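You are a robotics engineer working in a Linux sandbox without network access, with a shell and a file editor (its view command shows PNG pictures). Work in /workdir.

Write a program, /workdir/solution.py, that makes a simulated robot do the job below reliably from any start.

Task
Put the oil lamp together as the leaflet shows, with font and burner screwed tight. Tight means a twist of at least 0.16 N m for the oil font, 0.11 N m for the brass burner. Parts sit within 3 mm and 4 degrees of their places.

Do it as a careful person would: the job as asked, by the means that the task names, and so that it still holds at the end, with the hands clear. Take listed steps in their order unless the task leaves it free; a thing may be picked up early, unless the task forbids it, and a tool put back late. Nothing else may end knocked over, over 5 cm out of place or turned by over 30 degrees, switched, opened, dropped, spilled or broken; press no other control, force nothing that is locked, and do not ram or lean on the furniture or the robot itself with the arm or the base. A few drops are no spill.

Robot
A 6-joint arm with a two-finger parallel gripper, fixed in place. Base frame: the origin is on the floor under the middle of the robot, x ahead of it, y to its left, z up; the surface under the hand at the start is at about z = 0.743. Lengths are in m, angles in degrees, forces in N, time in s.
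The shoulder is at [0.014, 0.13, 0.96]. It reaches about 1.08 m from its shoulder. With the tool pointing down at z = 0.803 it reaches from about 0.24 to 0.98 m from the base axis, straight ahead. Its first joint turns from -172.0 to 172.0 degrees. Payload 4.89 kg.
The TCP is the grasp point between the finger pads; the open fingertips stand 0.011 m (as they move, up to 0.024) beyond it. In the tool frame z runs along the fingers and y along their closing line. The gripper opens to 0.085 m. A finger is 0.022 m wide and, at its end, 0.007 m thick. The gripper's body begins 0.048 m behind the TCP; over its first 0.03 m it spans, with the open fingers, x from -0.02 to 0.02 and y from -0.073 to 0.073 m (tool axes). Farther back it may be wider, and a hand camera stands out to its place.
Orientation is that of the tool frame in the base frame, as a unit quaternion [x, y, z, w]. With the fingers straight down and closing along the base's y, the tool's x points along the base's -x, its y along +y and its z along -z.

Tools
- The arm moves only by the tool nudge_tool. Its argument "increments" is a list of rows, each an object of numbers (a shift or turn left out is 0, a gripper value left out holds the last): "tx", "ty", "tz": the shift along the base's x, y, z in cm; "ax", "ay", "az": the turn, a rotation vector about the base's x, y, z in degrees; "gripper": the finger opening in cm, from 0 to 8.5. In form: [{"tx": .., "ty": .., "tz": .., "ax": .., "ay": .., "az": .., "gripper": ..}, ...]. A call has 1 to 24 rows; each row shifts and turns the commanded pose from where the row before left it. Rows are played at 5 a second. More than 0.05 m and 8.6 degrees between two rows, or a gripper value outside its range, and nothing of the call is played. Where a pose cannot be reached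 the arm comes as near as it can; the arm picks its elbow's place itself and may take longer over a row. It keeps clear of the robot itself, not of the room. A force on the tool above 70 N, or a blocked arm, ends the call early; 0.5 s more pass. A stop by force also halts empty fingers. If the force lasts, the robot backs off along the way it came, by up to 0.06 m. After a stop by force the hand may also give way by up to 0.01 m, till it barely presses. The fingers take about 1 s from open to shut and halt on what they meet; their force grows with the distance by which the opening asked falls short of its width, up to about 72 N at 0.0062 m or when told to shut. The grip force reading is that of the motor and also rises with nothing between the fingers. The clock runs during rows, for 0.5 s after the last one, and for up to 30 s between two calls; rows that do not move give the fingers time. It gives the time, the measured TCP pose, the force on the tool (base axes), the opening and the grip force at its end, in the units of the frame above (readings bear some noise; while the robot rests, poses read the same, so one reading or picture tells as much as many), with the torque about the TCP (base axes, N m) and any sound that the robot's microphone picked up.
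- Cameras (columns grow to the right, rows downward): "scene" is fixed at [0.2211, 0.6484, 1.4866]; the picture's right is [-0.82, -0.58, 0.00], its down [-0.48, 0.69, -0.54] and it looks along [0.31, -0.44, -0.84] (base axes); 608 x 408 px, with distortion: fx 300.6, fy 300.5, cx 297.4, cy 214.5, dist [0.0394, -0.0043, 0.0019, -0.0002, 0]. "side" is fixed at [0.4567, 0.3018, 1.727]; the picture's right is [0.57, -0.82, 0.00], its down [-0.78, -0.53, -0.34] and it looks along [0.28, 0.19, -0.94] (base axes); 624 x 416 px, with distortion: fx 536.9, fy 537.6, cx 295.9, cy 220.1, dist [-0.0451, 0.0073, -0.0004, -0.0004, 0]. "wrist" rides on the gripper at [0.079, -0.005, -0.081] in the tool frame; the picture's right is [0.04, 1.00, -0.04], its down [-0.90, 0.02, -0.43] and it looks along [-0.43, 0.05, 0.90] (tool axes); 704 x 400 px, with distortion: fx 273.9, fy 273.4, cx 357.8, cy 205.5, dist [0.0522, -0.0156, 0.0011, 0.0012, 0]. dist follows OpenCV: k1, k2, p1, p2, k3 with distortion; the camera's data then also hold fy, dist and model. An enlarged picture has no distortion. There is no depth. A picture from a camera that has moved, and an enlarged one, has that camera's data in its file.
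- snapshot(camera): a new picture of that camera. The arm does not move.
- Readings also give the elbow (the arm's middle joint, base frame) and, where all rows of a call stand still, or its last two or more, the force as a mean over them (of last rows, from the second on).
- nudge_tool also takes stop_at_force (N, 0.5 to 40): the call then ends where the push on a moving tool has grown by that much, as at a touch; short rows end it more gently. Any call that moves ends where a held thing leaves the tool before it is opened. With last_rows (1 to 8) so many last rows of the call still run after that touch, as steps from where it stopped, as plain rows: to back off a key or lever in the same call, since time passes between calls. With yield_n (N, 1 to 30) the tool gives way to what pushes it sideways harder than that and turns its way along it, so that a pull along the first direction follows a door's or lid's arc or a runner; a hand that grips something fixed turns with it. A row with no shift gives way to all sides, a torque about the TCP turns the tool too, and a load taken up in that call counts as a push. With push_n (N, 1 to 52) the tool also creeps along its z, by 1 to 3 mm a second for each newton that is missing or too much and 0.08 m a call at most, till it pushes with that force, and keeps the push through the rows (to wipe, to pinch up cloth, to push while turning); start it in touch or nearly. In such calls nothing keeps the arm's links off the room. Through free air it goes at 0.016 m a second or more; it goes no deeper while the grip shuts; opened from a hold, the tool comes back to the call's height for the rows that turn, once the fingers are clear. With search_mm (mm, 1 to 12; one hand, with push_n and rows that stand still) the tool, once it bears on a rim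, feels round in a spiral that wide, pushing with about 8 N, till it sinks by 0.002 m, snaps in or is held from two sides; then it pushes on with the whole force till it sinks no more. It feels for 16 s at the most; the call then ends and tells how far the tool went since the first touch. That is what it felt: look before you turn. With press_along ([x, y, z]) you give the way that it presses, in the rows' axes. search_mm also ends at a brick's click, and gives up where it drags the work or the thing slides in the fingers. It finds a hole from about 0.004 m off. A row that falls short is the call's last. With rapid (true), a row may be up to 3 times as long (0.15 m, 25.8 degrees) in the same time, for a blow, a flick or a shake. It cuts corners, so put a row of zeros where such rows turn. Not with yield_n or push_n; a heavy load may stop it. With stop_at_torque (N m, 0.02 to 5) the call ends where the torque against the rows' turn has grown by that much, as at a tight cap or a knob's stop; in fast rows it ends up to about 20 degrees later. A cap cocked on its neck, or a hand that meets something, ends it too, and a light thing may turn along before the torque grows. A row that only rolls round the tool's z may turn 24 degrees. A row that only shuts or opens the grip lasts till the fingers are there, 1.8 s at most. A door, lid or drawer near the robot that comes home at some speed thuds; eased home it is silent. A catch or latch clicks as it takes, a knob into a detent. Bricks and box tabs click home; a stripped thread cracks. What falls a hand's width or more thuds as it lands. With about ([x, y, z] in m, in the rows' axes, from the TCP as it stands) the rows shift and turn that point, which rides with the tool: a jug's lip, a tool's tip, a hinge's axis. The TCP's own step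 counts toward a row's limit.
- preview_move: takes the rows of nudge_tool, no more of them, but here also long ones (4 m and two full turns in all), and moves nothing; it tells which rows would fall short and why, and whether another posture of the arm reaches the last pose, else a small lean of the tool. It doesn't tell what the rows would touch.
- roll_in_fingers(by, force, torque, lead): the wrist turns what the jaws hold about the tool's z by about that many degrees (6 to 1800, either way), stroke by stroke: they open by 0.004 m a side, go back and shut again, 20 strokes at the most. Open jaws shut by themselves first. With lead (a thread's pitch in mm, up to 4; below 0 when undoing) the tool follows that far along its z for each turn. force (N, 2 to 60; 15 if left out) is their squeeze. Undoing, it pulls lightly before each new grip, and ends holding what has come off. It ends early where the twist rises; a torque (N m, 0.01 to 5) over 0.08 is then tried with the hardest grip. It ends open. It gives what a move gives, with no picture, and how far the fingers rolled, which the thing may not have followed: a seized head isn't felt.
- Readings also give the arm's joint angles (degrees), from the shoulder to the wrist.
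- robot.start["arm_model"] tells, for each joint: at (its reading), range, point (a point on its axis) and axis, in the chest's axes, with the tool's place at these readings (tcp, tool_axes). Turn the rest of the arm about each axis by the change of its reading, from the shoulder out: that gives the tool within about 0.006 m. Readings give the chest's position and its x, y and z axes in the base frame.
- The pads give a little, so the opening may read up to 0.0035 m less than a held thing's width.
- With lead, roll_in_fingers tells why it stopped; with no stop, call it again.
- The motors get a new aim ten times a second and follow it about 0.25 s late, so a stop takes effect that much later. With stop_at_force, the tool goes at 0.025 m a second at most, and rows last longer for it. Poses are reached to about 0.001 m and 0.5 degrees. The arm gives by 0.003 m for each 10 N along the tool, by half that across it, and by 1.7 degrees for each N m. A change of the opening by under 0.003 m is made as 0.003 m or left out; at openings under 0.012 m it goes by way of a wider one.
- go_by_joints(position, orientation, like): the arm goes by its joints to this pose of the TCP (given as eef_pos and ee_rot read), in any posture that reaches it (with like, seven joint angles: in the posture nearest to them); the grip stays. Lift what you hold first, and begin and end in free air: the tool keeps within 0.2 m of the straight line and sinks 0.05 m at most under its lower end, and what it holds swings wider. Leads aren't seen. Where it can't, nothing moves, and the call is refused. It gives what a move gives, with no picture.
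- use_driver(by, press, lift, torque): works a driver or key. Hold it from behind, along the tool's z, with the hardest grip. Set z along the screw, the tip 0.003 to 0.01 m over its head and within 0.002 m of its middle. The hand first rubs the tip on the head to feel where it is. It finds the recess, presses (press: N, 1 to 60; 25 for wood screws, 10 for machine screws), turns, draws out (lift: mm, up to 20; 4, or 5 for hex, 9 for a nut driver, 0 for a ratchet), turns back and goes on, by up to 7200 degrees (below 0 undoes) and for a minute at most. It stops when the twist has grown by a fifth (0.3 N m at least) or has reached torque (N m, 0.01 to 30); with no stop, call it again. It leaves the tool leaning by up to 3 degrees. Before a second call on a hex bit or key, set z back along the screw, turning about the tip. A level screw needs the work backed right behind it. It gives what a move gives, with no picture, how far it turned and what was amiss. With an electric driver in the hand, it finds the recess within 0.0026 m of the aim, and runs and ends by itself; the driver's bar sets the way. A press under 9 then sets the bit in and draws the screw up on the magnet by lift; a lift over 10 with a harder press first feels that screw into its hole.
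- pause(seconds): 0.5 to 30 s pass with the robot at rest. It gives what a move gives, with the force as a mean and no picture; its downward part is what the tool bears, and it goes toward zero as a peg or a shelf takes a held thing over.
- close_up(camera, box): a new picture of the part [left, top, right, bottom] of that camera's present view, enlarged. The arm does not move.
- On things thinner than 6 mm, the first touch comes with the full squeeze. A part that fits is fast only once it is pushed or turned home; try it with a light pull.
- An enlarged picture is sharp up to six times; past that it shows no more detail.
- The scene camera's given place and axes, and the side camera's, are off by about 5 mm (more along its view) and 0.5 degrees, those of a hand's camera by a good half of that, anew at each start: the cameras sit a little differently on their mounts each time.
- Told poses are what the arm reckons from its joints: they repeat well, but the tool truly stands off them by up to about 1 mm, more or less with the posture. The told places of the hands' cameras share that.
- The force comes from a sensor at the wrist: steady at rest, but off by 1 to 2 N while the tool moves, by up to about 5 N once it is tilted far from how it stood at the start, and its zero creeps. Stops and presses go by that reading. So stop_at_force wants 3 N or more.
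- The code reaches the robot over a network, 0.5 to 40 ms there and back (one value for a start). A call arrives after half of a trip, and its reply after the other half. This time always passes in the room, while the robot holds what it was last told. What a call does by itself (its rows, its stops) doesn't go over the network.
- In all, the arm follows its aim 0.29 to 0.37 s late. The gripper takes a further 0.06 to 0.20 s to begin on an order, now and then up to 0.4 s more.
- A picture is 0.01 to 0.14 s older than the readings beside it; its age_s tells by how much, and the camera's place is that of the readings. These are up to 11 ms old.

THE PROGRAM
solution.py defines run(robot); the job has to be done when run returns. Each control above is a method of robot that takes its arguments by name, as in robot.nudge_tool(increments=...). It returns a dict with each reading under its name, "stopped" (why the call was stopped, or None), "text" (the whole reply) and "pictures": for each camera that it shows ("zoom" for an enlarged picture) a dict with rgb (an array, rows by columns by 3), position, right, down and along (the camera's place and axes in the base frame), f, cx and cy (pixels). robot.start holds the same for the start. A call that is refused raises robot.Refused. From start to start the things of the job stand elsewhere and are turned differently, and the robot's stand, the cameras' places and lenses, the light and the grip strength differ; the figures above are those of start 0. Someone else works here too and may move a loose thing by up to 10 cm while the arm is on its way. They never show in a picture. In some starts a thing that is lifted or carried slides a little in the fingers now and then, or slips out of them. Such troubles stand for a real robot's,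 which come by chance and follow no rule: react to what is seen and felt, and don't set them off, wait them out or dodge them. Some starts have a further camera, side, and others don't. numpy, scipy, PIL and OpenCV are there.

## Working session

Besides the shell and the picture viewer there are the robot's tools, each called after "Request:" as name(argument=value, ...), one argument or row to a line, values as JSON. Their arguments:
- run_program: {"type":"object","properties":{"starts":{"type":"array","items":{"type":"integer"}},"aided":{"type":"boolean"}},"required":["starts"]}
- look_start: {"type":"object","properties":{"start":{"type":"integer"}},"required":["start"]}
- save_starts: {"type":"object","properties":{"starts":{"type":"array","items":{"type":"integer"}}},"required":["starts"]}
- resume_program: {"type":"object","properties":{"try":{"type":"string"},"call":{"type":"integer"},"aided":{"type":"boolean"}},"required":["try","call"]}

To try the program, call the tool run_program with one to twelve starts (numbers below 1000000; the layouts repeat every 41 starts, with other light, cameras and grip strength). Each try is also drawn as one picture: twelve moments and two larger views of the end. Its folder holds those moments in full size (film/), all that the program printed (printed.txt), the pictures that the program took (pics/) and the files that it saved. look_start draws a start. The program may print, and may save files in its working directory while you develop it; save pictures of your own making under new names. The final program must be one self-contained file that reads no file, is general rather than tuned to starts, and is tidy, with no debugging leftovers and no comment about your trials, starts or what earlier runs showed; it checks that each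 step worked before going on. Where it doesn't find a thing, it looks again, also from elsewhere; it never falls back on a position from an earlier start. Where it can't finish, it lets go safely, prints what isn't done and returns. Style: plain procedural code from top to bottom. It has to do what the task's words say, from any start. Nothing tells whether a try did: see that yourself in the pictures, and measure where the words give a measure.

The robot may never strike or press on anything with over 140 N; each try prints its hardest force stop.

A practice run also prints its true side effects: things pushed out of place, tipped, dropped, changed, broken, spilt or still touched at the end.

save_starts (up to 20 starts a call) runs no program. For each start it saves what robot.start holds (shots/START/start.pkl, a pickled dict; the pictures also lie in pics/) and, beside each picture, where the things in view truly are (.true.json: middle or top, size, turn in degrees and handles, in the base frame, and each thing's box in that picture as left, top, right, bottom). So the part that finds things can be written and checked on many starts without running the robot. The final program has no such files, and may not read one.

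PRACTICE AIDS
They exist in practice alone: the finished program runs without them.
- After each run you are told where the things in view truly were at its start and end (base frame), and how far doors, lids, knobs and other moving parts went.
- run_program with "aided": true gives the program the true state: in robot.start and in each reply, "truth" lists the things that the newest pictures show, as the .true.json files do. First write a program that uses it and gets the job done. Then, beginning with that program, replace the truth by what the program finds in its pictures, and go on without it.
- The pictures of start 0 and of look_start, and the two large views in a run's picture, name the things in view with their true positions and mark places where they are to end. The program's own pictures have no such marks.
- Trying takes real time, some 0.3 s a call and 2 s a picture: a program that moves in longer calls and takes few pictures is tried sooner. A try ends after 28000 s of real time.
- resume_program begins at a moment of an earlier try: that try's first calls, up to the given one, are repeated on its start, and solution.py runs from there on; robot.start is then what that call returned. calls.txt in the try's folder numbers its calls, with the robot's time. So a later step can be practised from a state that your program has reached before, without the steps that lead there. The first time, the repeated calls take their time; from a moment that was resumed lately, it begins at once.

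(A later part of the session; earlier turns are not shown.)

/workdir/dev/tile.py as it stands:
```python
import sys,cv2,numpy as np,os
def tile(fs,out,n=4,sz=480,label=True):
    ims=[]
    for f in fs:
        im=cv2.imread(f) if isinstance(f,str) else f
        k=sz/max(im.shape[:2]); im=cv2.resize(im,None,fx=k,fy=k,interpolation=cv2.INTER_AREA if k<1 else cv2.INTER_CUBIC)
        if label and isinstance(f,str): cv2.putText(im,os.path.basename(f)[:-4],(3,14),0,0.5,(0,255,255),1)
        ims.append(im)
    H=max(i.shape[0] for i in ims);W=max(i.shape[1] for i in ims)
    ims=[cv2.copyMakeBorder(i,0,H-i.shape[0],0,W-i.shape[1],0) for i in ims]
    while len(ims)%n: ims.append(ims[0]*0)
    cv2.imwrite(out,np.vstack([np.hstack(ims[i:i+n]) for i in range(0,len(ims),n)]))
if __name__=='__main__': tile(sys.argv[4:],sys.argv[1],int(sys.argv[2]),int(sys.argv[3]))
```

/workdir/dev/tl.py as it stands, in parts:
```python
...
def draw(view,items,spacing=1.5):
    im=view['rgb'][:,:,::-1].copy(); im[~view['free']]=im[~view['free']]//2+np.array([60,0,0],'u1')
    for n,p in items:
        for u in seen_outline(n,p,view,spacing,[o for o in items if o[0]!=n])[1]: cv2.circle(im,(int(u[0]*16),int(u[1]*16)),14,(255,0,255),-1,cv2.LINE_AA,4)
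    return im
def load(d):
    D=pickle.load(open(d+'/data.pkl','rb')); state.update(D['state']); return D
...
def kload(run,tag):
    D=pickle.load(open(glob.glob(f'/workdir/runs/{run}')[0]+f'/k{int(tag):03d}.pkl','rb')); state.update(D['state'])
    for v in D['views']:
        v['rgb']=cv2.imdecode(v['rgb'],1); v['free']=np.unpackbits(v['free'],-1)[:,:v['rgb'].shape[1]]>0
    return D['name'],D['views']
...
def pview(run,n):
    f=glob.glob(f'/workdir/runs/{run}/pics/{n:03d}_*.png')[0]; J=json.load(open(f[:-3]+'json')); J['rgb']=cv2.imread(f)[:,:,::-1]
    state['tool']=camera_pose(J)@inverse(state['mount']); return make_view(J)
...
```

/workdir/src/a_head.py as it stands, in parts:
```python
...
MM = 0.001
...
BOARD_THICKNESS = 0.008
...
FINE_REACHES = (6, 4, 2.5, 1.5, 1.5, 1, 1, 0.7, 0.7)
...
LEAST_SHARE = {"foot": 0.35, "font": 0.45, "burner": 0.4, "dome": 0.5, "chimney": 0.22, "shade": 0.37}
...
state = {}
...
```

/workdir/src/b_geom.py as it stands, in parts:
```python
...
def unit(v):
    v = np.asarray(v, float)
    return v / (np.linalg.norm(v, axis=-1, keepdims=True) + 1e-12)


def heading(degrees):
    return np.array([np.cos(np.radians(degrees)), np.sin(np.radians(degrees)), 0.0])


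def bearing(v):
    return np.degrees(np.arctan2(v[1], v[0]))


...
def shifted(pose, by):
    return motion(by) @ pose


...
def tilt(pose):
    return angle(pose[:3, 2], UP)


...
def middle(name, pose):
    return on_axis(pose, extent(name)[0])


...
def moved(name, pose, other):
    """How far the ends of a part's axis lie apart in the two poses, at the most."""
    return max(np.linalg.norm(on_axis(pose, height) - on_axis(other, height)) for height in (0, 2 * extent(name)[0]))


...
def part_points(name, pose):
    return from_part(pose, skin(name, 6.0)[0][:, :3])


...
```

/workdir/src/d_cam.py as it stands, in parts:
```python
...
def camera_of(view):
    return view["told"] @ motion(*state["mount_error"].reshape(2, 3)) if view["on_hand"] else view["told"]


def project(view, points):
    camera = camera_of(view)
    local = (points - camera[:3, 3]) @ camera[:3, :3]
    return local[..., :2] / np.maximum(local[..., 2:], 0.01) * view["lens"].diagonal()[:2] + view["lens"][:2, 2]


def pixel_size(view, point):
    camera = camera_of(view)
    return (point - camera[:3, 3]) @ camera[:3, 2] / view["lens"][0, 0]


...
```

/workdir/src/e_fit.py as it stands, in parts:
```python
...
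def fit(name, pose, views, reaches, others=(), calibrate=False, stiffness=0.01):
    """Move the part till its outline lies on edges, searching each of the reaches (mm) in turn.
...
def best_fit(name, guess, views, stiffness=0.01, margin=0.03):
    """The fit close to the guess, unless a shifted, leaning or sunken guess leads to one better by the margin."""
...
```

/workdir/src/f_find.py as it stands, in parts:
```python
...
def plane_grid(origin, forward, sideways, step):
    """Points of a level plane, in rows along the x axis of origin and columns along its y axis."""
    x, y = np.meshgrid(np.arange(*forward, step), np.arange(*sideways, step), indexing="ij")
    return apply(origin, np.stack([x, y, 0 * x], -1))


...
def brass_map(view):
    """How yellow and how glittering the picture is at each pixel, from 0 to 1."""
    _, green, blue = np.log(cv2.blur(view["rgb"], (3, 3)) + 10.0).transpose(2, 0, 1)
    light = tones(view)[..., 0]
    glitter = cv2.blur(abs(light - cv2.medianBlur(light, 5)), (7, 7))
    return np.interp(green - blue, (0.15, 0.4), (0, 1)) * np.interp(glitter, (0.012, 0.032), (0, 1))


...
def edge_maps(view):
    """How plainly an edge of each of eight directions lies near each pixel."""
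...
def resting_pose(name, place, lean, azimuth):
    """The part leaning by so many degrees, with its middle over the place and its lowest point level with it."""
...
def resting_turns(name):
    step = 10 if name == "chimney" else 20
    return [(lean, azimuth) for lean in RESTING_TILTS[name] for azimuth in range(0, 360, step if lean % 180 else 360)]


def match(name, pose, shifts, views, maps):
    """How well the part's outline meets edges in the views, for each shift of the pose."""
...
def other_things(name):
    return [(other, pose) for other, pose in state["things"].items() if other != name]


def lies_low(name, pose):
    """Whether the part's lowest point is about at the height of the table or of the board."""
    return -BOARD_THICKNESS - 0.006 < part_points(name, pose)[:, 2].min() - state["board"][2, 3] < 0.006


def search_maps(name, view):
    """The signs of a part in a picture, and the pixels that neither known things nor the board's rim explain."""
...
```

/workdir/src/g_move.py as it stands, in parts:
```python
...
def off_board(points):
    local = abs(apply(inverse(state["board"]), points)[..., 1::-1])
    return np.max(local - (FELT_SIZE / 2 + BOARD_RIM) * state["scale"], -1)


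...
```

View /tmp/sheet.png

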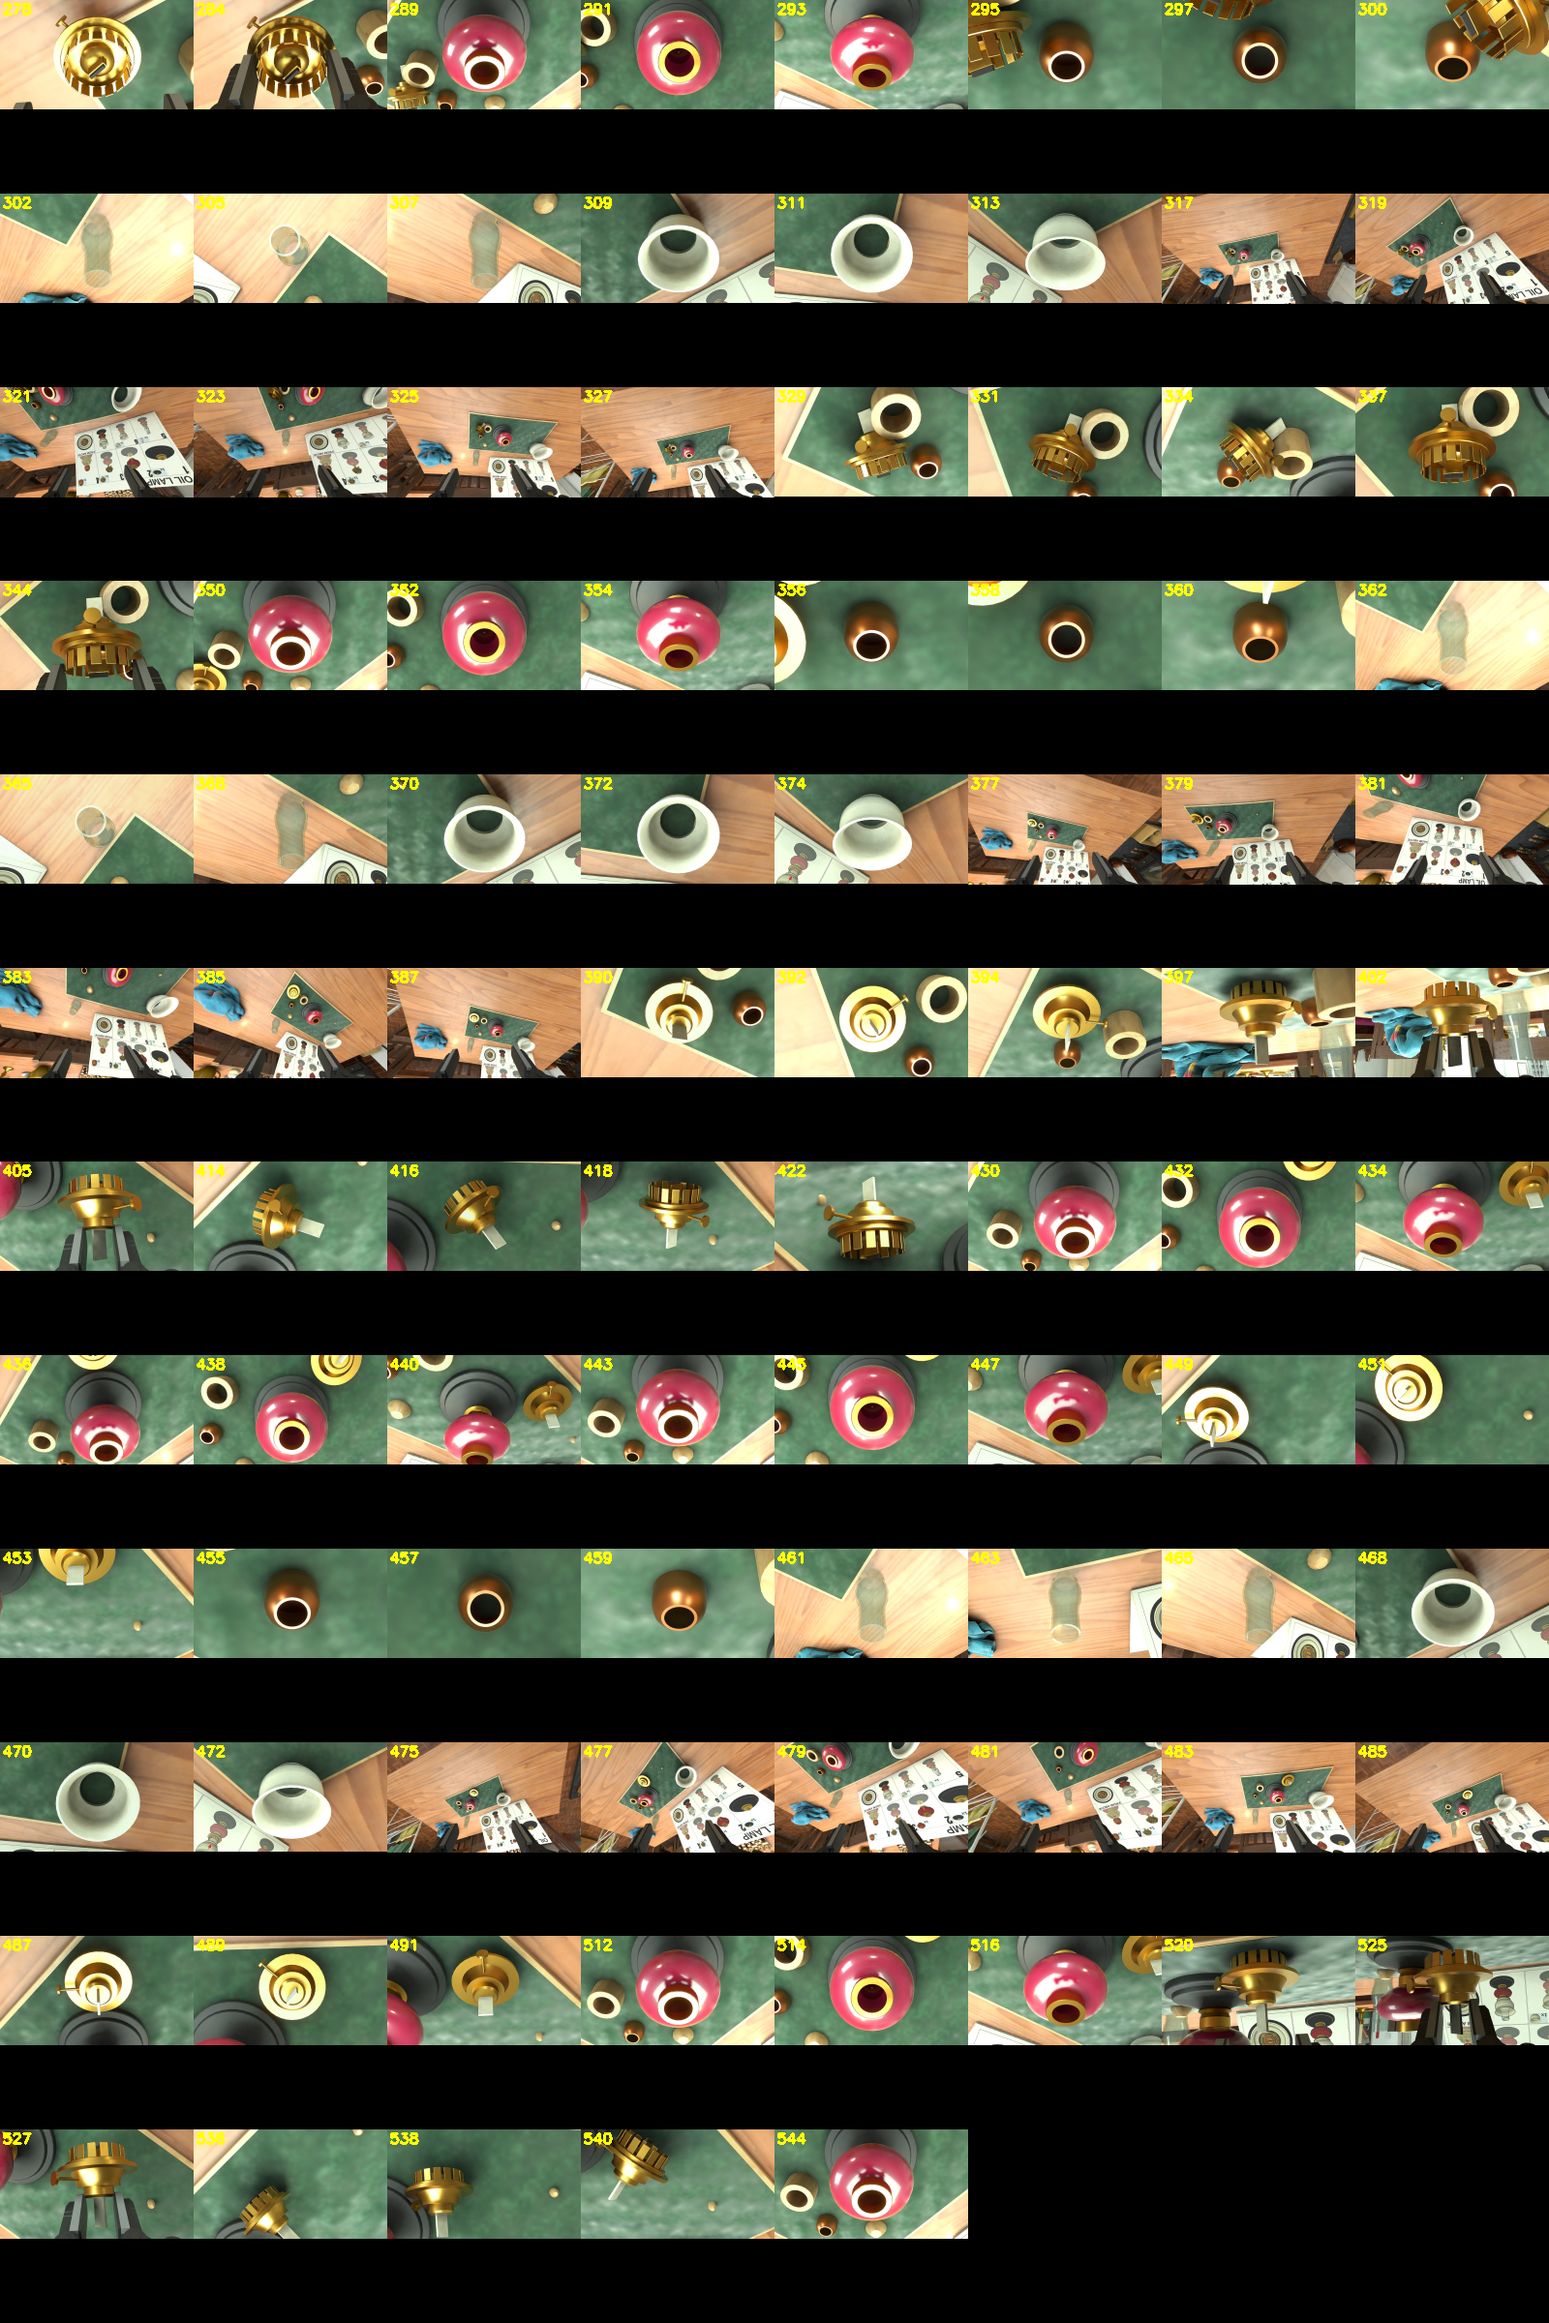

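```bash
top -bn1 | head -12; J=/tmp/bash_jobs.1000/8e98e17530ed; cat $J/stdout $J/stderr; ls -la /tmp/state_* /tmp/s527.pkl
```

```text
top - 17:24:49 up  8:09,  0 users,  load average: 1.00, 0.88, 0.59
Tasks: 84 total, 2 running, 82 sleep, 0 d-sleep, 0 stopped, 0 zombie
%Cpu(s): 50.0 us,  0.0 sy,  0.0 ni, 50.0 id,  0.0 wa,  0.0 hi,  0.0 si,  0.0 st 
MiB Mem :   3984.7 total,   3255.0 free,    655.4 used,    316.7 buff/cache     
MiB Swap:      0.0 total,      0.0 free,      0.0 used.   3329.3 avail Mem 

  PID USER      PR  NI    VIRT    RES    SHR S  %CPU  %MEM     TIME+ COMMAND
 6552 agent     20   0  807156 352780  51404 R  99.2   8.6   9:53.86 python3.13
    1 root      10 -10   65644  13732   9956 S   0.0   0.3   2:20.21 process_a+
    2 root      20   0       0      0      0 S   0.0   0.0   0:00.00 kthreadd
    3 root      20   0       0      0      0 S   0.0   0.0   0:00.00 pool_work+
    4 root       0 -20       0      0      0 I   0.0   0.0   0:00.00 kworker/R+
-rw-r--r-- 1 agent agent 847896 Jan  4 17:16 /tmp/s527.pkl
-rw-r--r-- 1 agent agent 848065 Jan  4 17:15 /tmp/state_023_start527175.pkl
```

```bash
J=/tmp/bash_jobs.1000/8e98e17530ed; cat $J/stdout $J/stderr
```

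```text
room [0.7694 0.4129 0.743 ] 33.178508758544915 [0.8322 0.6212 0.735 ] 0.22
foot 0.5546019249151475 0.9261770572977159
room [0.7674 0.414  0.744 ] 33.178508758544915 [0.8316 0.6244 0.736 ] 0.22
shade 0.5390326972544084 [0.6937 0.606  0.7792]
font 0.7022431291815798 [0.5634 0.5329 0.7746]
burner 0.650134276534147 [0.7757 0.185  0.7723]
dome 0.7618269263867056 [0.8563 0.2817 0.7547]
chimney 0.5630469333151912 [0.9809 0.347  0.795 ]
0.30674699219327684
0.6717492286949841
0.744
577 [0.7097 0.3943 0.7726] 121.09350521796655 -137.9301295107299
577 [0.6833 0.8661 0.7587] 52.704382057255394 24.567718813366604
577 [0.707  0.407  0.7683] 173.2220420975859 152.8198966147562
577 [0.4336 0.6121 0.7582] 60.19169398127613 40.53350788420863
577 [0.7162 0.4138 0.761 ] 59.33392285576151 -142.83494256077572
577 [0.7148 0.4157 0.7619] 48.22296608896837 -112.57543575464521
662 [0.446  0.6541 0.7666] 118.30179866018968 -139.4157661090154
662 [0.7105 0.3946 0.7707] 120.38659076227127 -136.34554808307635
662 [0.432  0.6733 0.7696] 118.73859019535864 -138.6332605028595
662 [0.707  0.4075 0.7679] 171.13022402999403 153.00034534005675
662 [0.7153 0.4112 0.7655] 42.921955690792295 -119.71131373786241
662 [0.7148 0.4169 0.7624] 52.824150036131016 -115.04537798654302
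744 [0.4356 0.6564 0.7643] 114.06336852685085 -146.0911843599617
744 [0.7083 0.3936 0.7709] 117.52682109498168 -139.74497279661173
744 [0.7165 0.4045 0.7546] 47.01563231996584 -170.2052068302015
744 [0.7148 0.4085 0.7636] 44.52268361341528 -157.75804624979395
744 [0.7122 0.4069 0.7693] 174.03202854474577 -87.6322579031898
744 [0.7105 0.3962 0.7589] 30.85625690127593 162.11170931189002
826 [0.7013 0.4139 0.7585] 39.26433026852507 -69.06938798296963
826 [0.7071 0.4097 0.7654] 167.86388837636676 144.81420655564665
826 [0.6985 0.4125 0.7651] 51.55678757531819 -54.54654796693865
826 [0.7127 0.4173 0.7613] 59.09925896412947 -121.83980072800182
826 [0.7366 0.7031 0.7552] 59.778192767938094 36.48305814524497
826 [0.725  0.915  0.7634] 38.30582210439206 27.03686575402847
910 [0.7138 0.403  0.764 ] 39.0956427034656 174.48444272253434
910 [0.7003 0.9084 0.7563] 39.997428227362846 34.655055963074446
910 [0.7109 0.3973 0.7613] 37.72962135535319 142.003837697227
910 [0.7079 0.3934 0.7758] 118.89378389069208 -137.57030087666155
910 [0.7085 0.4118 0.7648] 40.102561461138826 -123.39935324630834
910 [0.7081 0.4068 0.7672] 177.37602023366284 16.53856758972999

real	10m50.841s
user	10m50.196s
sys	0m0.772s
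```

View /tmp/sheet.png

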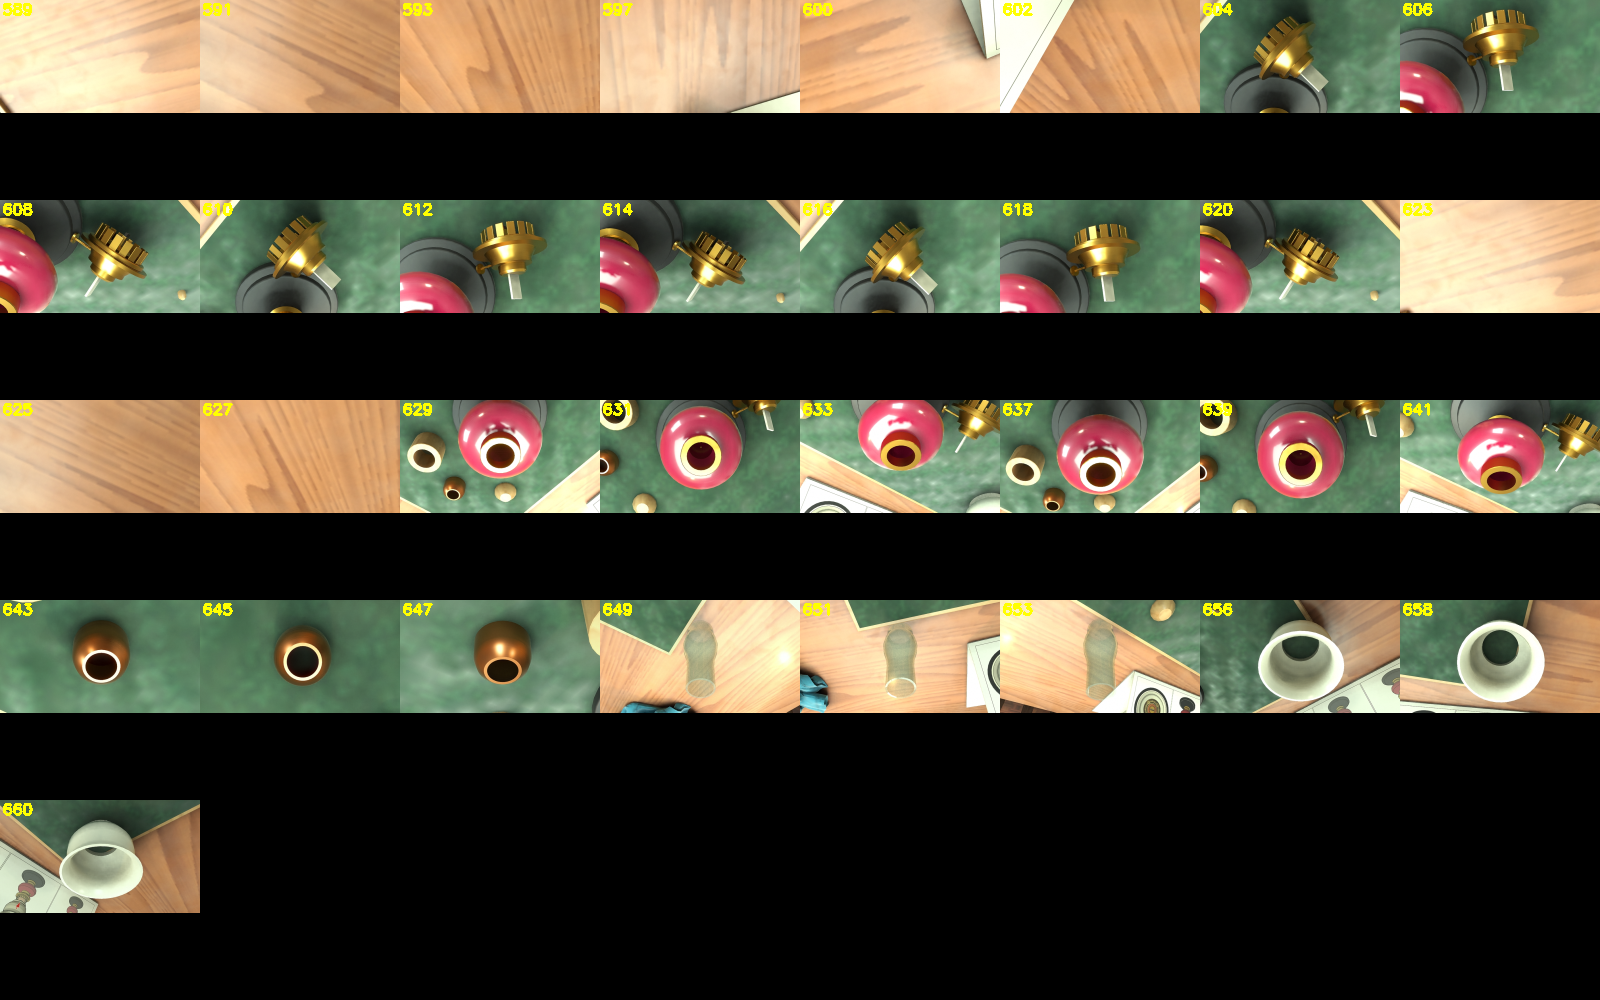

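```bash
cd /workdir && cat > /tmp/d5.py <<'E'
exec(open('/workdir/dev/tl.py').read())
R='023_start527175'; state.update(pickle.load(open('/tmp/s527.pkl','rb'))); T=state['things']; state['width']=.085; name='burner'
print(middle('foot',T['foot']),middle('font',T['font']))
ims=[]
for a in (604,610):
    V=[pview(R,n) for n in (a,a+2,a+4)]
    t=time.time()
    F=[fit(name,resting_pose(name,np.array([.708,.405,.744]),*tr),V,FINE_REACHES,other_things(name)) for tr in resting_turns(name)]
    print(time.time()-t)
    F.sort(key=lambda f:-f[1])
    for p,s in F[:5]: print(a,round(s,3),middle(name,p),tilt(p),bearing(p[:3,2]))
    p,s=best_fit(name,F[0][0],V); print(s,middle(name,p),tilt(p),bearing(p[:3,2]),part_points(name,p)[:,2].min())
    ims+=[draw(v,[(name,p)]) for v in V]
tile(ims,'/tmp/a.png',3,520)
E
time python3 /tmp/d5.py
```

```text
[0.7778 0.3738 0.7665] [0.7784 0.3741 0.8086]
11.122286319732666
604 0.108 [0.7095 0.4047 0.7779] 117.22827406894761 -120.44901407200823
604 0.101 [0.7076 0.4045 0.7691] 40.03916040114615 179.56966852688072
604 0.1 [0.7078 0.4071 0.774 ] 122.53557165499613 -133.95503999621303
604 0.1 [0.7089 0.4057 0.7755] 123.01459906094063 -157.99549626164065
604 0.099 [0.7083 0.4053 0.7815] 119.51201852392813 86.74572683832427
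0.6300739512233721 [0.7122 0.4133 0.777 ] 116.34474718660755 -139.89030228776457 0.7433608044580204
12.296906232833862
610 0.106 [0.708  0.408  0.7746] 125.6750766687802 -134.69637650822628
610 0.102 [0.7077 0.4062 0.7663] 34.61393728567184 57.34264722571318
610 0.101 [0.709  0.4041 0.7778] 117.38340150423846 -119.55191180211133
610 0.099 [0.7106 0.4064 0.7592] 52.627935868854465 40.90686658347445
610 0.096 [0.7093 0.4069 0.7616] 60.293003605550176 -155.39665203956127
0.6136257272595523 [0.7121 0.4134 0.7772] 116.28700444822687 -139.90456069871286 0.7435298866215098
real	0m37.334s
user	0m37.058s
sys	0m0.093s
```

View /tmp/a.png

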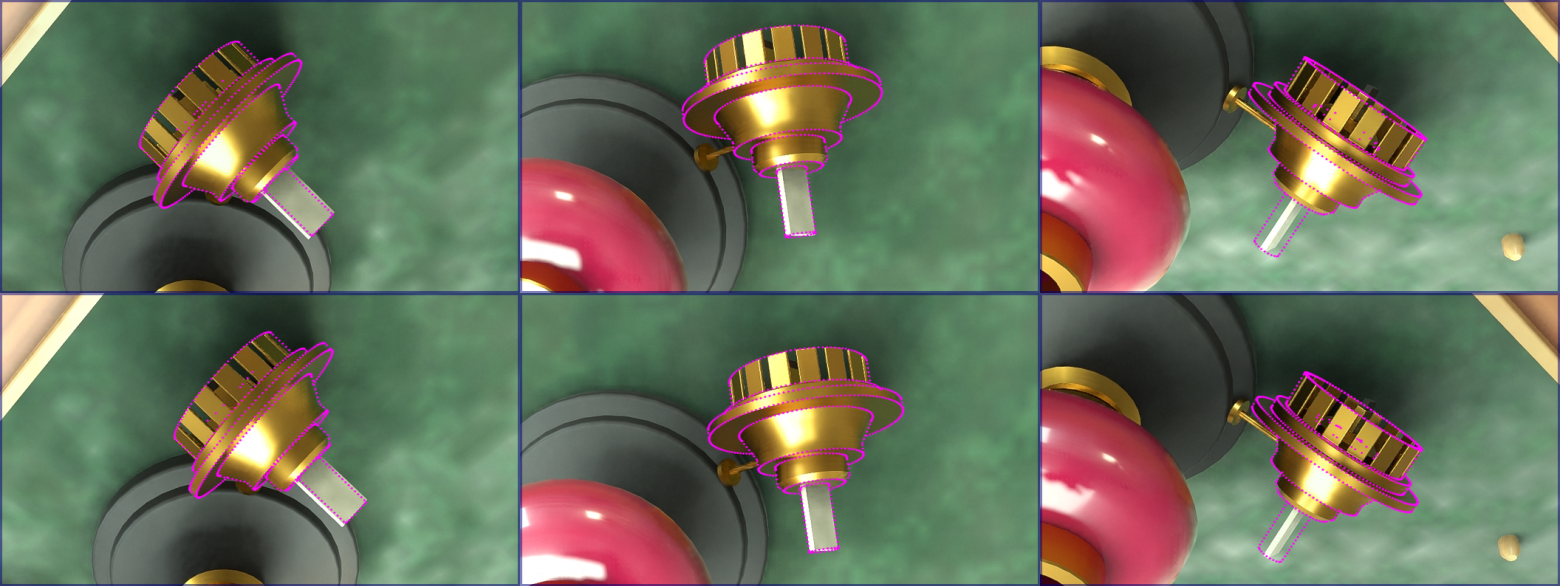

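```bash
cd /workdir && cat > /tmp/d6.py <<'E'
exec(open('/workdir/dev/tl.py').read())
R='023_start527175'; state.update(pickle.load(open('/tmp/s527.pkl','rb'))); T=state['things']; state['width']=.085; name='burner'
P=resting_pose(name,np.array([.7122,.4133,.7435]),116.3,-140); Q=resting_pose(name,np.array([.7097,.3943,.742]),120,-140)
ims=[]
for a in 577,662:
    V=[pview(R,n) for n in range(a,a+12,2)]; M=[search_maps(name,v) for v in V]
    for p in P,Q,resting_pose(name,np.array([.7122,.4133,.742]),120,-140):
        print(match(name,p,np.zeros((1,3)),V,M),[round(match(name,p,np.zeros((1,3)),[v],[m])[0],2) for v,m in zip(V,M)],fit(name, p, V, (6, 5, 4, 3, 2, 2), other_things(name), stiffness=0.05)[1])
    if a==577:
      for k in range(3):
        for v,m in zip(V,M):
            u=project(v,middle(name,P)).astype(int).clip(45,[660,355]); im=[v['rgb'][...,::-1],draw(v,[(name,P)],4),np.uint8(np.dstack([brass_map(v)*255,brass_map(v)*255,~m[1]*128]))][k]
            ims.append(np.ascontiguousarray(im[u[1]-45:u[1]+45,u[0]-45:u[0]+45]))
tile(ims,'/tmp/a.png',6,260)
E
time python3 /tmp/d6.py
```

```text
[0.2733] [np.float64(0.18), np.float64(0.17), np.float64(0.0), np.float64(0.0), np.float64(0.18), np.float64(0.19)] 0.27672723367614227
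[0.2382] [np.float64(0.17), np.float64(0.13), np.float64(0.0), np.float64(0.0), np.float64(0.14), np.float64(0.16)] 0.174061568902661
[0.2342] [np.float64(0.13), np.float64(0.16), np.float64(0.0), np.float64(0.0), np.float64(0.16), np.float64(0.16)] 0.27603116970435004
[0.2641] [np.float64(0.17), np.float64(0.15), np.float64(0.0), np.float64(0.0), np.float64(0.18), np.float64(0.19)] 0.2864535684702832
[0.2542] [np.float64(0.19), np.float64(0.14), np.float64(0.0), np.float64(0.0), np.float64(0.14), np.float64(0.19)] 0.18491436769667466
[0.2287] [np.float64(0.16), np.float64(0.15), np.float64(0.0), np.float64(0.0), np.float64(0.17), np.float64(0.12)] 0.28691455780534253
real	0m2.963s
user	0m2.887s
sys	0m0.303s
```

View /tmp/a.png

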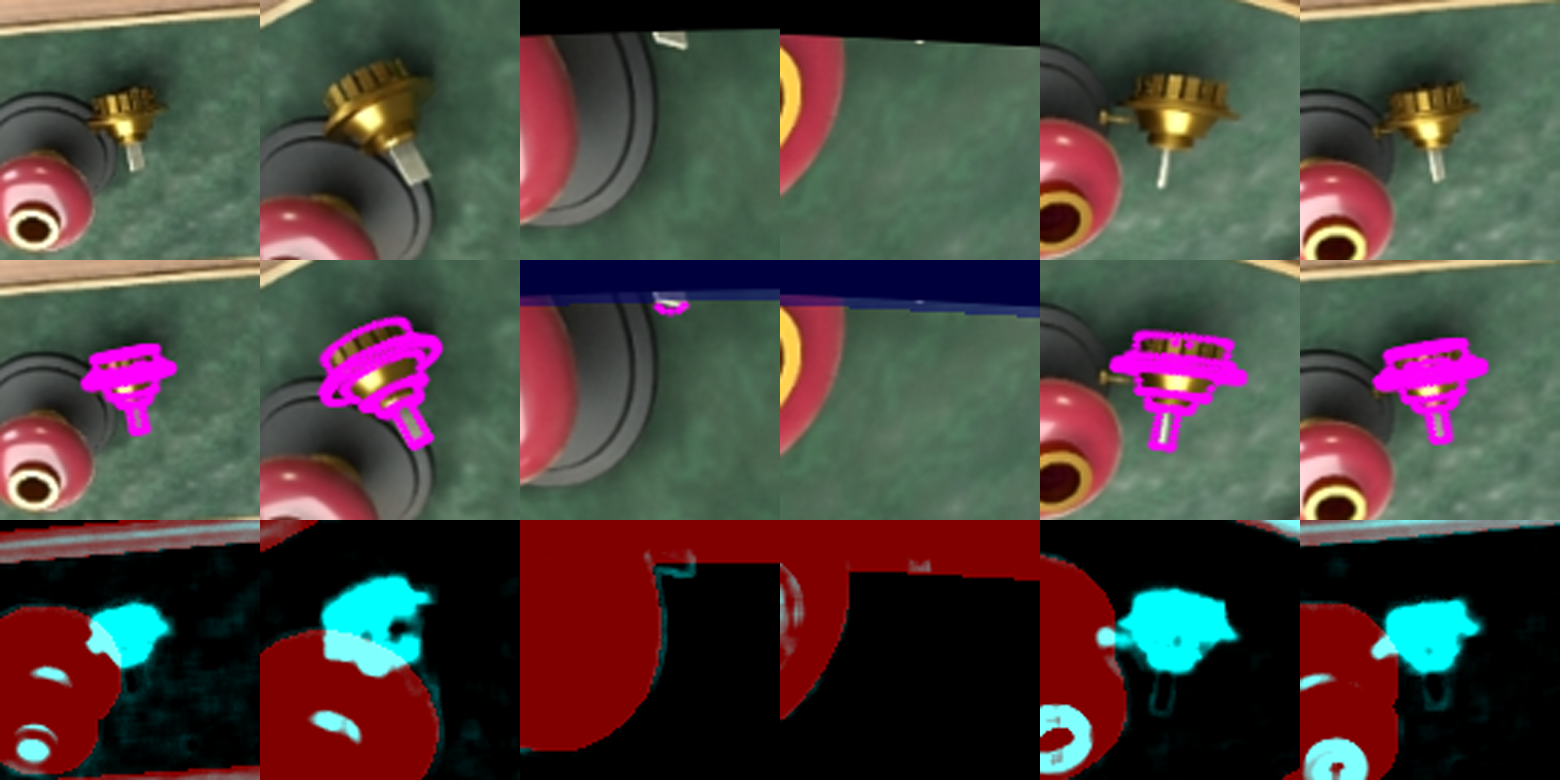

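```bash
cd /workdir && grep -n "log(" src/h_look.py src/f_find.py; cat > /tmp/new.py <<'E'
PX=float(os.environ.get('PX',1.0)); TOP=int(os.environ.get('TOP',8)); BR=float(os.environ.get('BR',1))
def shrunk(view, point):
    """A close-up with about one pixel to the millimetre at this point."""
    factor = pixel_size(view, point) / MM / PX
    rgb, free = (cv2.resize(np.uint8(view[key]), None, None, factor, factor, cv2.INTER_AREA) for key in ("rgb", "free"))
    return {"rgb": rgb, "free": free > 0, "lens": view["lens"] * factor, "told": view["told"], "on_hand": True}


def search_near(name, point, views):
    """The likeliest pose of a loose part that lies any way round near this point, from close-ups."""
    small = [shrunk(view, point) for view in views]
    maps = [search_maps(name, view) if BR else (edge_maps(view)*view["free"], view["free"]) for view in small]
    shifts = plane_grid(np.eye(4), (-0.04, 0.041), (-0.04, 0.041), 0.002).reshape(-1, 3)
    place = np.array([*point[:2], state["board"][2, 3] - BOARD_THICKNESS * (off_board(point) > 0)])
    hits = []
    for turn in resting_turns(name):
        pose = resting_pose(name, place, *turn)
        scores = match(name, pose, shifts, small, maps)
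        hits.append((scores.max(), shifted(pose, shifts[scores.argmax()])))
    fits = [fit(name, pose, views, FINE_REACHES, other_things(name)) for _, pose in sorted(hits, key=lambda hit: -hit[0])[:TOP]]
    return max(fits, key=lambda entry: entry[1])[0]
E
cat > dev/near.py <<'E'
exec(open('/workdir/dev/tl.py').read())
if os.path.exists('/tmp/new.py'): exec(open('/tmp/new.py').read())
log=lambda *a:None
rng=np.random.default_rng(1); cases=[]
for d in sorted(glob.glob('/workdir/runs/01[6-9]_*')+glob.glob('/workdir/runs/02[02]_*')):
    for l in open(d+'/log.txt'):
        w=l.split()
        if l.startswith('locate'): cases.append((os.path.basename(d),w[1],float(w[2]),w[-1][1:],l))
mode=sys.argv[1]; count={}
for r,name,s,k,l in cases:
    if name not in sys.argv[2].split(',') or (s>LEAST_SHARE[name])!=(mode=='true'): continue
    _,V=kload(r,k); g=state['things'][name]
    if not V: continue
    if mode=='true':
        g,s=fit(name,g,V,FINE_REACHES,other_things(name))
        key=name,int((tilt(g)+10)//30); 
        if s<LEAST_SHARE[name] or not lies_low(name,g) or count.get(key,0)>=int(sys.argv[3]): continue
        count[key]=count.get(key,0)+1
    t=time.time(); p=search_near(name,middle(name,g)+heading(rng.uniform(0,360))*.02*(mode=='true'),V); t=time.time()-t
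    if mode=='true' and moved(name,p,g)<.002: print(name[:2]+'%.0f'%tilt(g),end=' ',flush=True); continue
    p,s2=best_fit(name,p,V)
    print('\n' if mode=='true' else '',r,k,name,'was %.2f t%.0f now %.2f t%.0f moved %.0f low %d  %.0fs'%(s,tilt(g),s2,tilt(p),moved(name,p,g)*1e3,lies_low(name,p),t),flush=True)
E
(OMP_NUM_THREADS=1 BR=0 python3 dev/near.py true burner,dome,font,chimney,shade 8 > /tmp/n0.txt 2>&1 &) ; OMP_NUM_THREADS=1 BR=1 timeout 560 python3 dev/near.py true burner,dome,font,chimney,shade 8; echo; echo ======; cat /tmp/n0.txt
```

```text
src/h_look.py:17:            log("board", misfit, place, None if board is None else board[:3, 3])
src/h_look.py:64:    log("calibrate", round(share, 2), state["scale"], state["mount_error"], foot[:3, 3], len(views))
src/h_look.py:76:    log("calibrate", state["scale"], state["mount_error"], state["things"]["foot"][:3, 3], len(views), keep("foot", views))
src/h_look.py:84:    log("locate", name, round(share, 2), middle(name, pose), "tilt %.1f" % tilt(pose), "moved %.4f" % moved(name, pose, state["things"][name]), len(views), keep(name, views))
src/h_look.py:104:    log("room", state["board"][:3, 3], bearing(state["board"][:3, 0]), state["leaflet"][0][:3, 3], state["leaflet"][1])
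src/h_look.py:110:    log("survey", keep("survey", views))
src/h_look.py:126:    log("glance", name, round(share, 2), "moved %.4f" % moved(name, pose, guess), (inverse(state["tool"]) @ pose)[:3, 2:].T.ravel(), keep(name, [view]))
src/f_find.py:16:        layers.append(np.ma.array(np.log(sample(view["rgb"], pixels) + 10.0),
src/f_find.py:66:    red, green, blue = np.log(cv2.blur(view["rgb"], (5, 5)) + 10.0).transpose(2, 0, 1)
src/f_find.py:73:    _, green, blue = np.log(cv2.blur(view["rgb"], (3, 3)) + 10.0).transpose(2, 0, 1)
src/f_find.py:209:                log("  candidate", name, round(score, 2), middle(name, pose), round(tilt(pose)), least)
sh0 fo0 bu0 do0 ch0 do0 ch0 sh0 bu178 bu124 sh0 fo0 bu39 do0 ch0 sh0 fo0 bu39 do0 ch95 sh0 ch88 sh0 fo0 bu0 do0 ch95 ch95 sh0 fo0 do18 ch0 do18 ch0 sh0 do18 ch0 ch0 ch0 fo0 bu0 fo0 bu1 bu180 fo0 bu0 do22 bu0 bu1 do21 bu53 bu53 bu30 bu1 bu53 bu39 bu39 ch95 ch95 ch95 ch95 bu57 do180 do180 do180 do179 do179 do180 do180 do179 bu57 bu39 bu39 fo52 fo52 bu57 bu57 bu57 fo49 bu40 do20 fo50 fo52 do21 
======
sh0 fo0 bu0 do0 ch0 do0 ch0 sh0 bu178 
 016_start11 037 burner was 0.58 t124 now 0.14 t109 moved 38 low 1  3s
sh0 fo0 bu39 do0 ch0 sh0 fo0 bu39 do0 ch95 sh0 ch88 sh0 fo0 bu0 do0 ch95 ch95 sh0 fo0 do18 ch0 do18 ch0 sh0 do18 ch0 ch0 ch0 fo0 bu0 fo0 bu1 bu180 fo0 bu0 do22 
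 016_start5 005 burner was 0.69 t0 now 0.35 t20 moved 14 low 1  3s
bu1 do21 bu53 bu53 bu30 bu1 bu53 bu39 bu39 ch95 ch95 ch95 ch95 bu57 do180 do180 do180 do179 do179 do180 do180 do179 bu57 bu39 bu39 fo52 fo52 bu57 bu57 bu57 fo49 bu40 do20 fo50 fo52 
```

```bash
cd /workdir && cat > /tmp/d7.py <<'E'
exec(open('/workdir/dev/tl.py').read())
if os.path.exists('/tmp/new.py'): exec(open('/tmp/new.py').read())
R='023_start527175'; state.update(pickle.load(open('/tmp/s527.pkl','rb'))); T=state['things']; state['width']=.085; name='burner'
for ns in (449,451,453),(536,538,540),(604,606,608),(610,612,614),(616,618,620),(589,591,593):
    V=[pview(R,n) for n in ns]
    A=0;b=0
    for v in V:
        c=camera_of(v); d=unit(c[:3,:3]@np.linalg.solve(v['lens'],[v['rgb'].shape[1]/2,v['rgb'].shape[0]/2,1])); M=np.eye(3)-np.outer(d,d); A=A+M; b=b+M@c[:3,3]
    pt=np.linalg.solve(A,b); p=search_near(name,pt,V); p,s=best_fit(name,p,V); print(ns,pt,s,middle(name,p),tilt(p))
E
(python3 /tmp/d7.py > /tmp/n0.txt 2>&1 &) ; OMP_NUM_THREADS=1 timeout 570 python3 dev/near.py false burner,dome,font,chimney,shade,foot 8; echo; echo ======; cat /tmp/n0.txt
```

```text
 016_start11 006 dome was 0.36 t10 now 0.36 t0 moved 4 low 1  1s
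 016_start11 024 burner was 0.07 t0 now 0.65 t178 moved 77 low 1  3s
 016_start20 036 chimney was 0.04 t180 now 0.15 t92 moved 127 low 1  1s
 016_start28 005 burner was 0.23 t56 now 0.28 t126 moved 98 low 0  3s
 016_start28 006 burner was 0.20 t54 now 0.21 t54 moved 38 low 1  3s
 016_start28 007 burner was 0.20 t55 now 0.21 t121 moved 96 low 0  3s
 016_start28 008 burner was 0.20 t123 now 0.24 t124 moved 22 low 1  3s
 016_start28 009 burner was 0.28 t114 now 0.25 t90 moved 53 low 1  3s
 016_start28 024 burner was 0.26 t55 now 0.22 t122 moved 95 low 0  3s
 016_start28 025 burner was 0.22 t54 now 0.22 t55 moved 40 low 1  3s
 016_start28 026 burner was 0.21 t123 now 0.25 t56 moved 99 low 0  3s
 016_start28 027 burner was 0.23 t56 now 0.23 t55 moved 29 low 1  3s
 016_start28 028 burner was 0.23 t125 now 0.20 t122 moved 17 low 1  3s
 016_start28 035 burner was 0.19 t53 now 0.22 t55 moved 37 low 1  3s
 016_start28 036 burner was 0.21 t123 now 0.24 t60 moved 96 low 0  3s
 016_start28 037 burner was 0.28 t56 now 0.27 t128 moved 100 low 0  3s
 016_start28 038 burner was 0.22 t56 now 0.18 t115 moved 94 low 1  3s
 016_start28 039 burner was 0.24 t56 now 0.27 t53 moved 38 low 0  3s
 016_start28 046 burner was 0.26 t56 now 0.21 t122 moved 95 low 0  3s
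 016_start28 047 burner was 0.23 t54 now 0.24 t55 moved 38 low 1  3s
 016_start28 048 burner was 0.15 t50 now 0.22 t36 moved 75 low 1  3s
 016_start28 049 burner was 0.22 t124 now 0.23 t56 moved 90 low 1  3s
 016_start28 050 burner was 0.22 t56 now 0.20 t57 moved 37 low 1  3s
 016_start28 057 burner was 0.25 t55 now 0.21 t122 moved 96 low 0  3s
 016_start28 058 burner was 0.21 t54 now 0.22 t56 moved 41 low 0  3s
 016_start28 059 burner was 0.19 t54 now 0.20 t54 moved 39 low 1  3s
 016_start28 060 burner was 0.24 t123 now 0.20 t58 moved 89 low 1  3s
 016_start28 061 burner was 0.18 t126 now 0.26 t57 moved 95 low 1  3s
 016_start28 068 burner was 0.25 t55 now 0.26 t58 moved 16 low 1  3s
 016_start28 069 burner was 0.21 t54 now 0.23 t55 moved 36 low 1  3s
 016_start28 070 burner was 0.23 t123 now 0.25 t62 moved 99 low 0  3s
 016_start28 071 burner was 0.19 t125 now 0.20 t56 moved 92 low 1  3s
 016_start28 072 burner was 0.22 t56 now 0.22 t56 moved 46 low 1  3s
 016_start28 079 burner was 0.28 t56 now 0.22 t122 moved 95 low 0  2s
 016_start28 080 burner was 0.23 t54 now 0.24 t56 moved 58 low 0  2s
 016_start28 081 burner was 0.23 t56 now 0.29 t126 moved 96 low 0  3s
 016_start28 082 burner was 0.18 t123 now 0.18 t118 moved 17 low 1  2s
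 016_start28 083 burner was 0.16 t37 now 0.19 t121 moved 100 low 0  2s
 016_start3 006 dome was 0.31 t8 now 0.62 t64 moved 47 low 0  1s
 016_start3 007 dome was 0.33 t17 now 0.31 t1 moved 10 low 1  1s
 016_start3 036 shade was 0.02 t0 now 0.34 t45 moved 66 low 1  2s
 016_start37 007 chimney was 0.10 t93 now 0.09 t96 moved 138 low 1  2s
 016_start37 008 chimney was 0.12 t97 now 0.13 t92 moved 20 low 0  2s
 016_start37 020 burner was 0.13 t1 now 0.69 t180 moved 64 low 1  3s
 016_start37 030 burner was 0.09 t120 now 0.54 t116 moved 59 low 1  3s
 016_start37 033 burner was 0.09 t120 now 0.52 t116 moved 59 low 1  3s
 016_start37 038 burner was 0.27 t9 now 0.28 t43 moved 37 low 1  3s
 016_start37 039 burner was 0.21 t55 now 0.17 t61 moved 19 low 1  3s
 016_start37 040 burner was 0.24 t41 now 0.28 t42 moved 37 low 1  3s
 016_start37 041 burner was 0.16 t125 now 0.31 t41 moved 73 low 1  3s
 016_start37 042 burner was 0.15 t123 now 0.34 t24 moved 72 low 1  3s
 016_start37 049 burner was 0.28 t9 now 0.32 t41 moved 34 low 1  3s
 016_start37 050 burner was 0.15 t56 now 0.15 t60 moved 13 low 0  3s
 016_start37 051 burner was 0.23 t41 now 0.27 t38 moved 36 low 1  2s
 016_start37 052 burner was 0.15 t39 now 0.17 t50 moved 66 low 1  2s
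 016_start37 053 burner was 0.19 t55 now 0.27 t121 moved 99 low 1  3s
 016_start37 060 burner was 0.27 t9 now 0.29 t38 moved 31 low 1  3s
 016_start37 061 burner was 0.20 t55 now 0.18 t57 moved 37 low 1  3s
 016_start37 062 burner was 0.20 t57 now 0.21 t122 moved 107 low 0  3s
 016_start37 063 burner was 0.19 t54 now 0.28 t121 moved 98 low 0  3s
 016_start37 064 burner was 0.21 t41 now 0.28 t41 moved 54 low 1  3s
 016_start37 071 burner was 0.26 t9 now 0.34 t42 moved 33 low 1  3s
 016_start37 072 burner was 0.16 t129 now 0.31 t2 moved 75 low 1  3s
 016_start37 073 burner was 0.15 t41 now 0.21 t128 moved 101 low 0  3s
 016_start37 074 burner was 0.24 t26 now 0.34 t38 moved 58 low 1  3s
 016_start37 075 burner was 0.23 t38 now 0.30 t37 moved 34 low 1  3s

======
(449, 451, 453) [0.6793 0.431  0.7772] 0.6796701876577675 [0.6878 0.3886 0.7736] 179.5978717812761
(536, 538, 540) [0.6735 0.4345 0.7763] 0.6232818359508083 [0.712  0.4133 0.7773] 116.32446873499573
(604, 606, 608) [0.7167 0.4136 0.7618] 0.6323615911819608 [0.7122 0.4133 0.7769] 116.3429955972184
(610, 612, 614) [0.714  0.4034 0.7649] 0.6118597265968088 [0.7121 0.4134 0.7772] 116.28486668204631
(616, 618, 620) [0.7089 0.4068 0.7661] 0.5796788464775541 [0.7123 0.4134 0.7768] 116.27440340684747
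(589, 591, 593) [0.4618 0.6417 0.7646] 0.05052328001585507 [0.4321 0.6427 0.7575] 59.78967310606208
```

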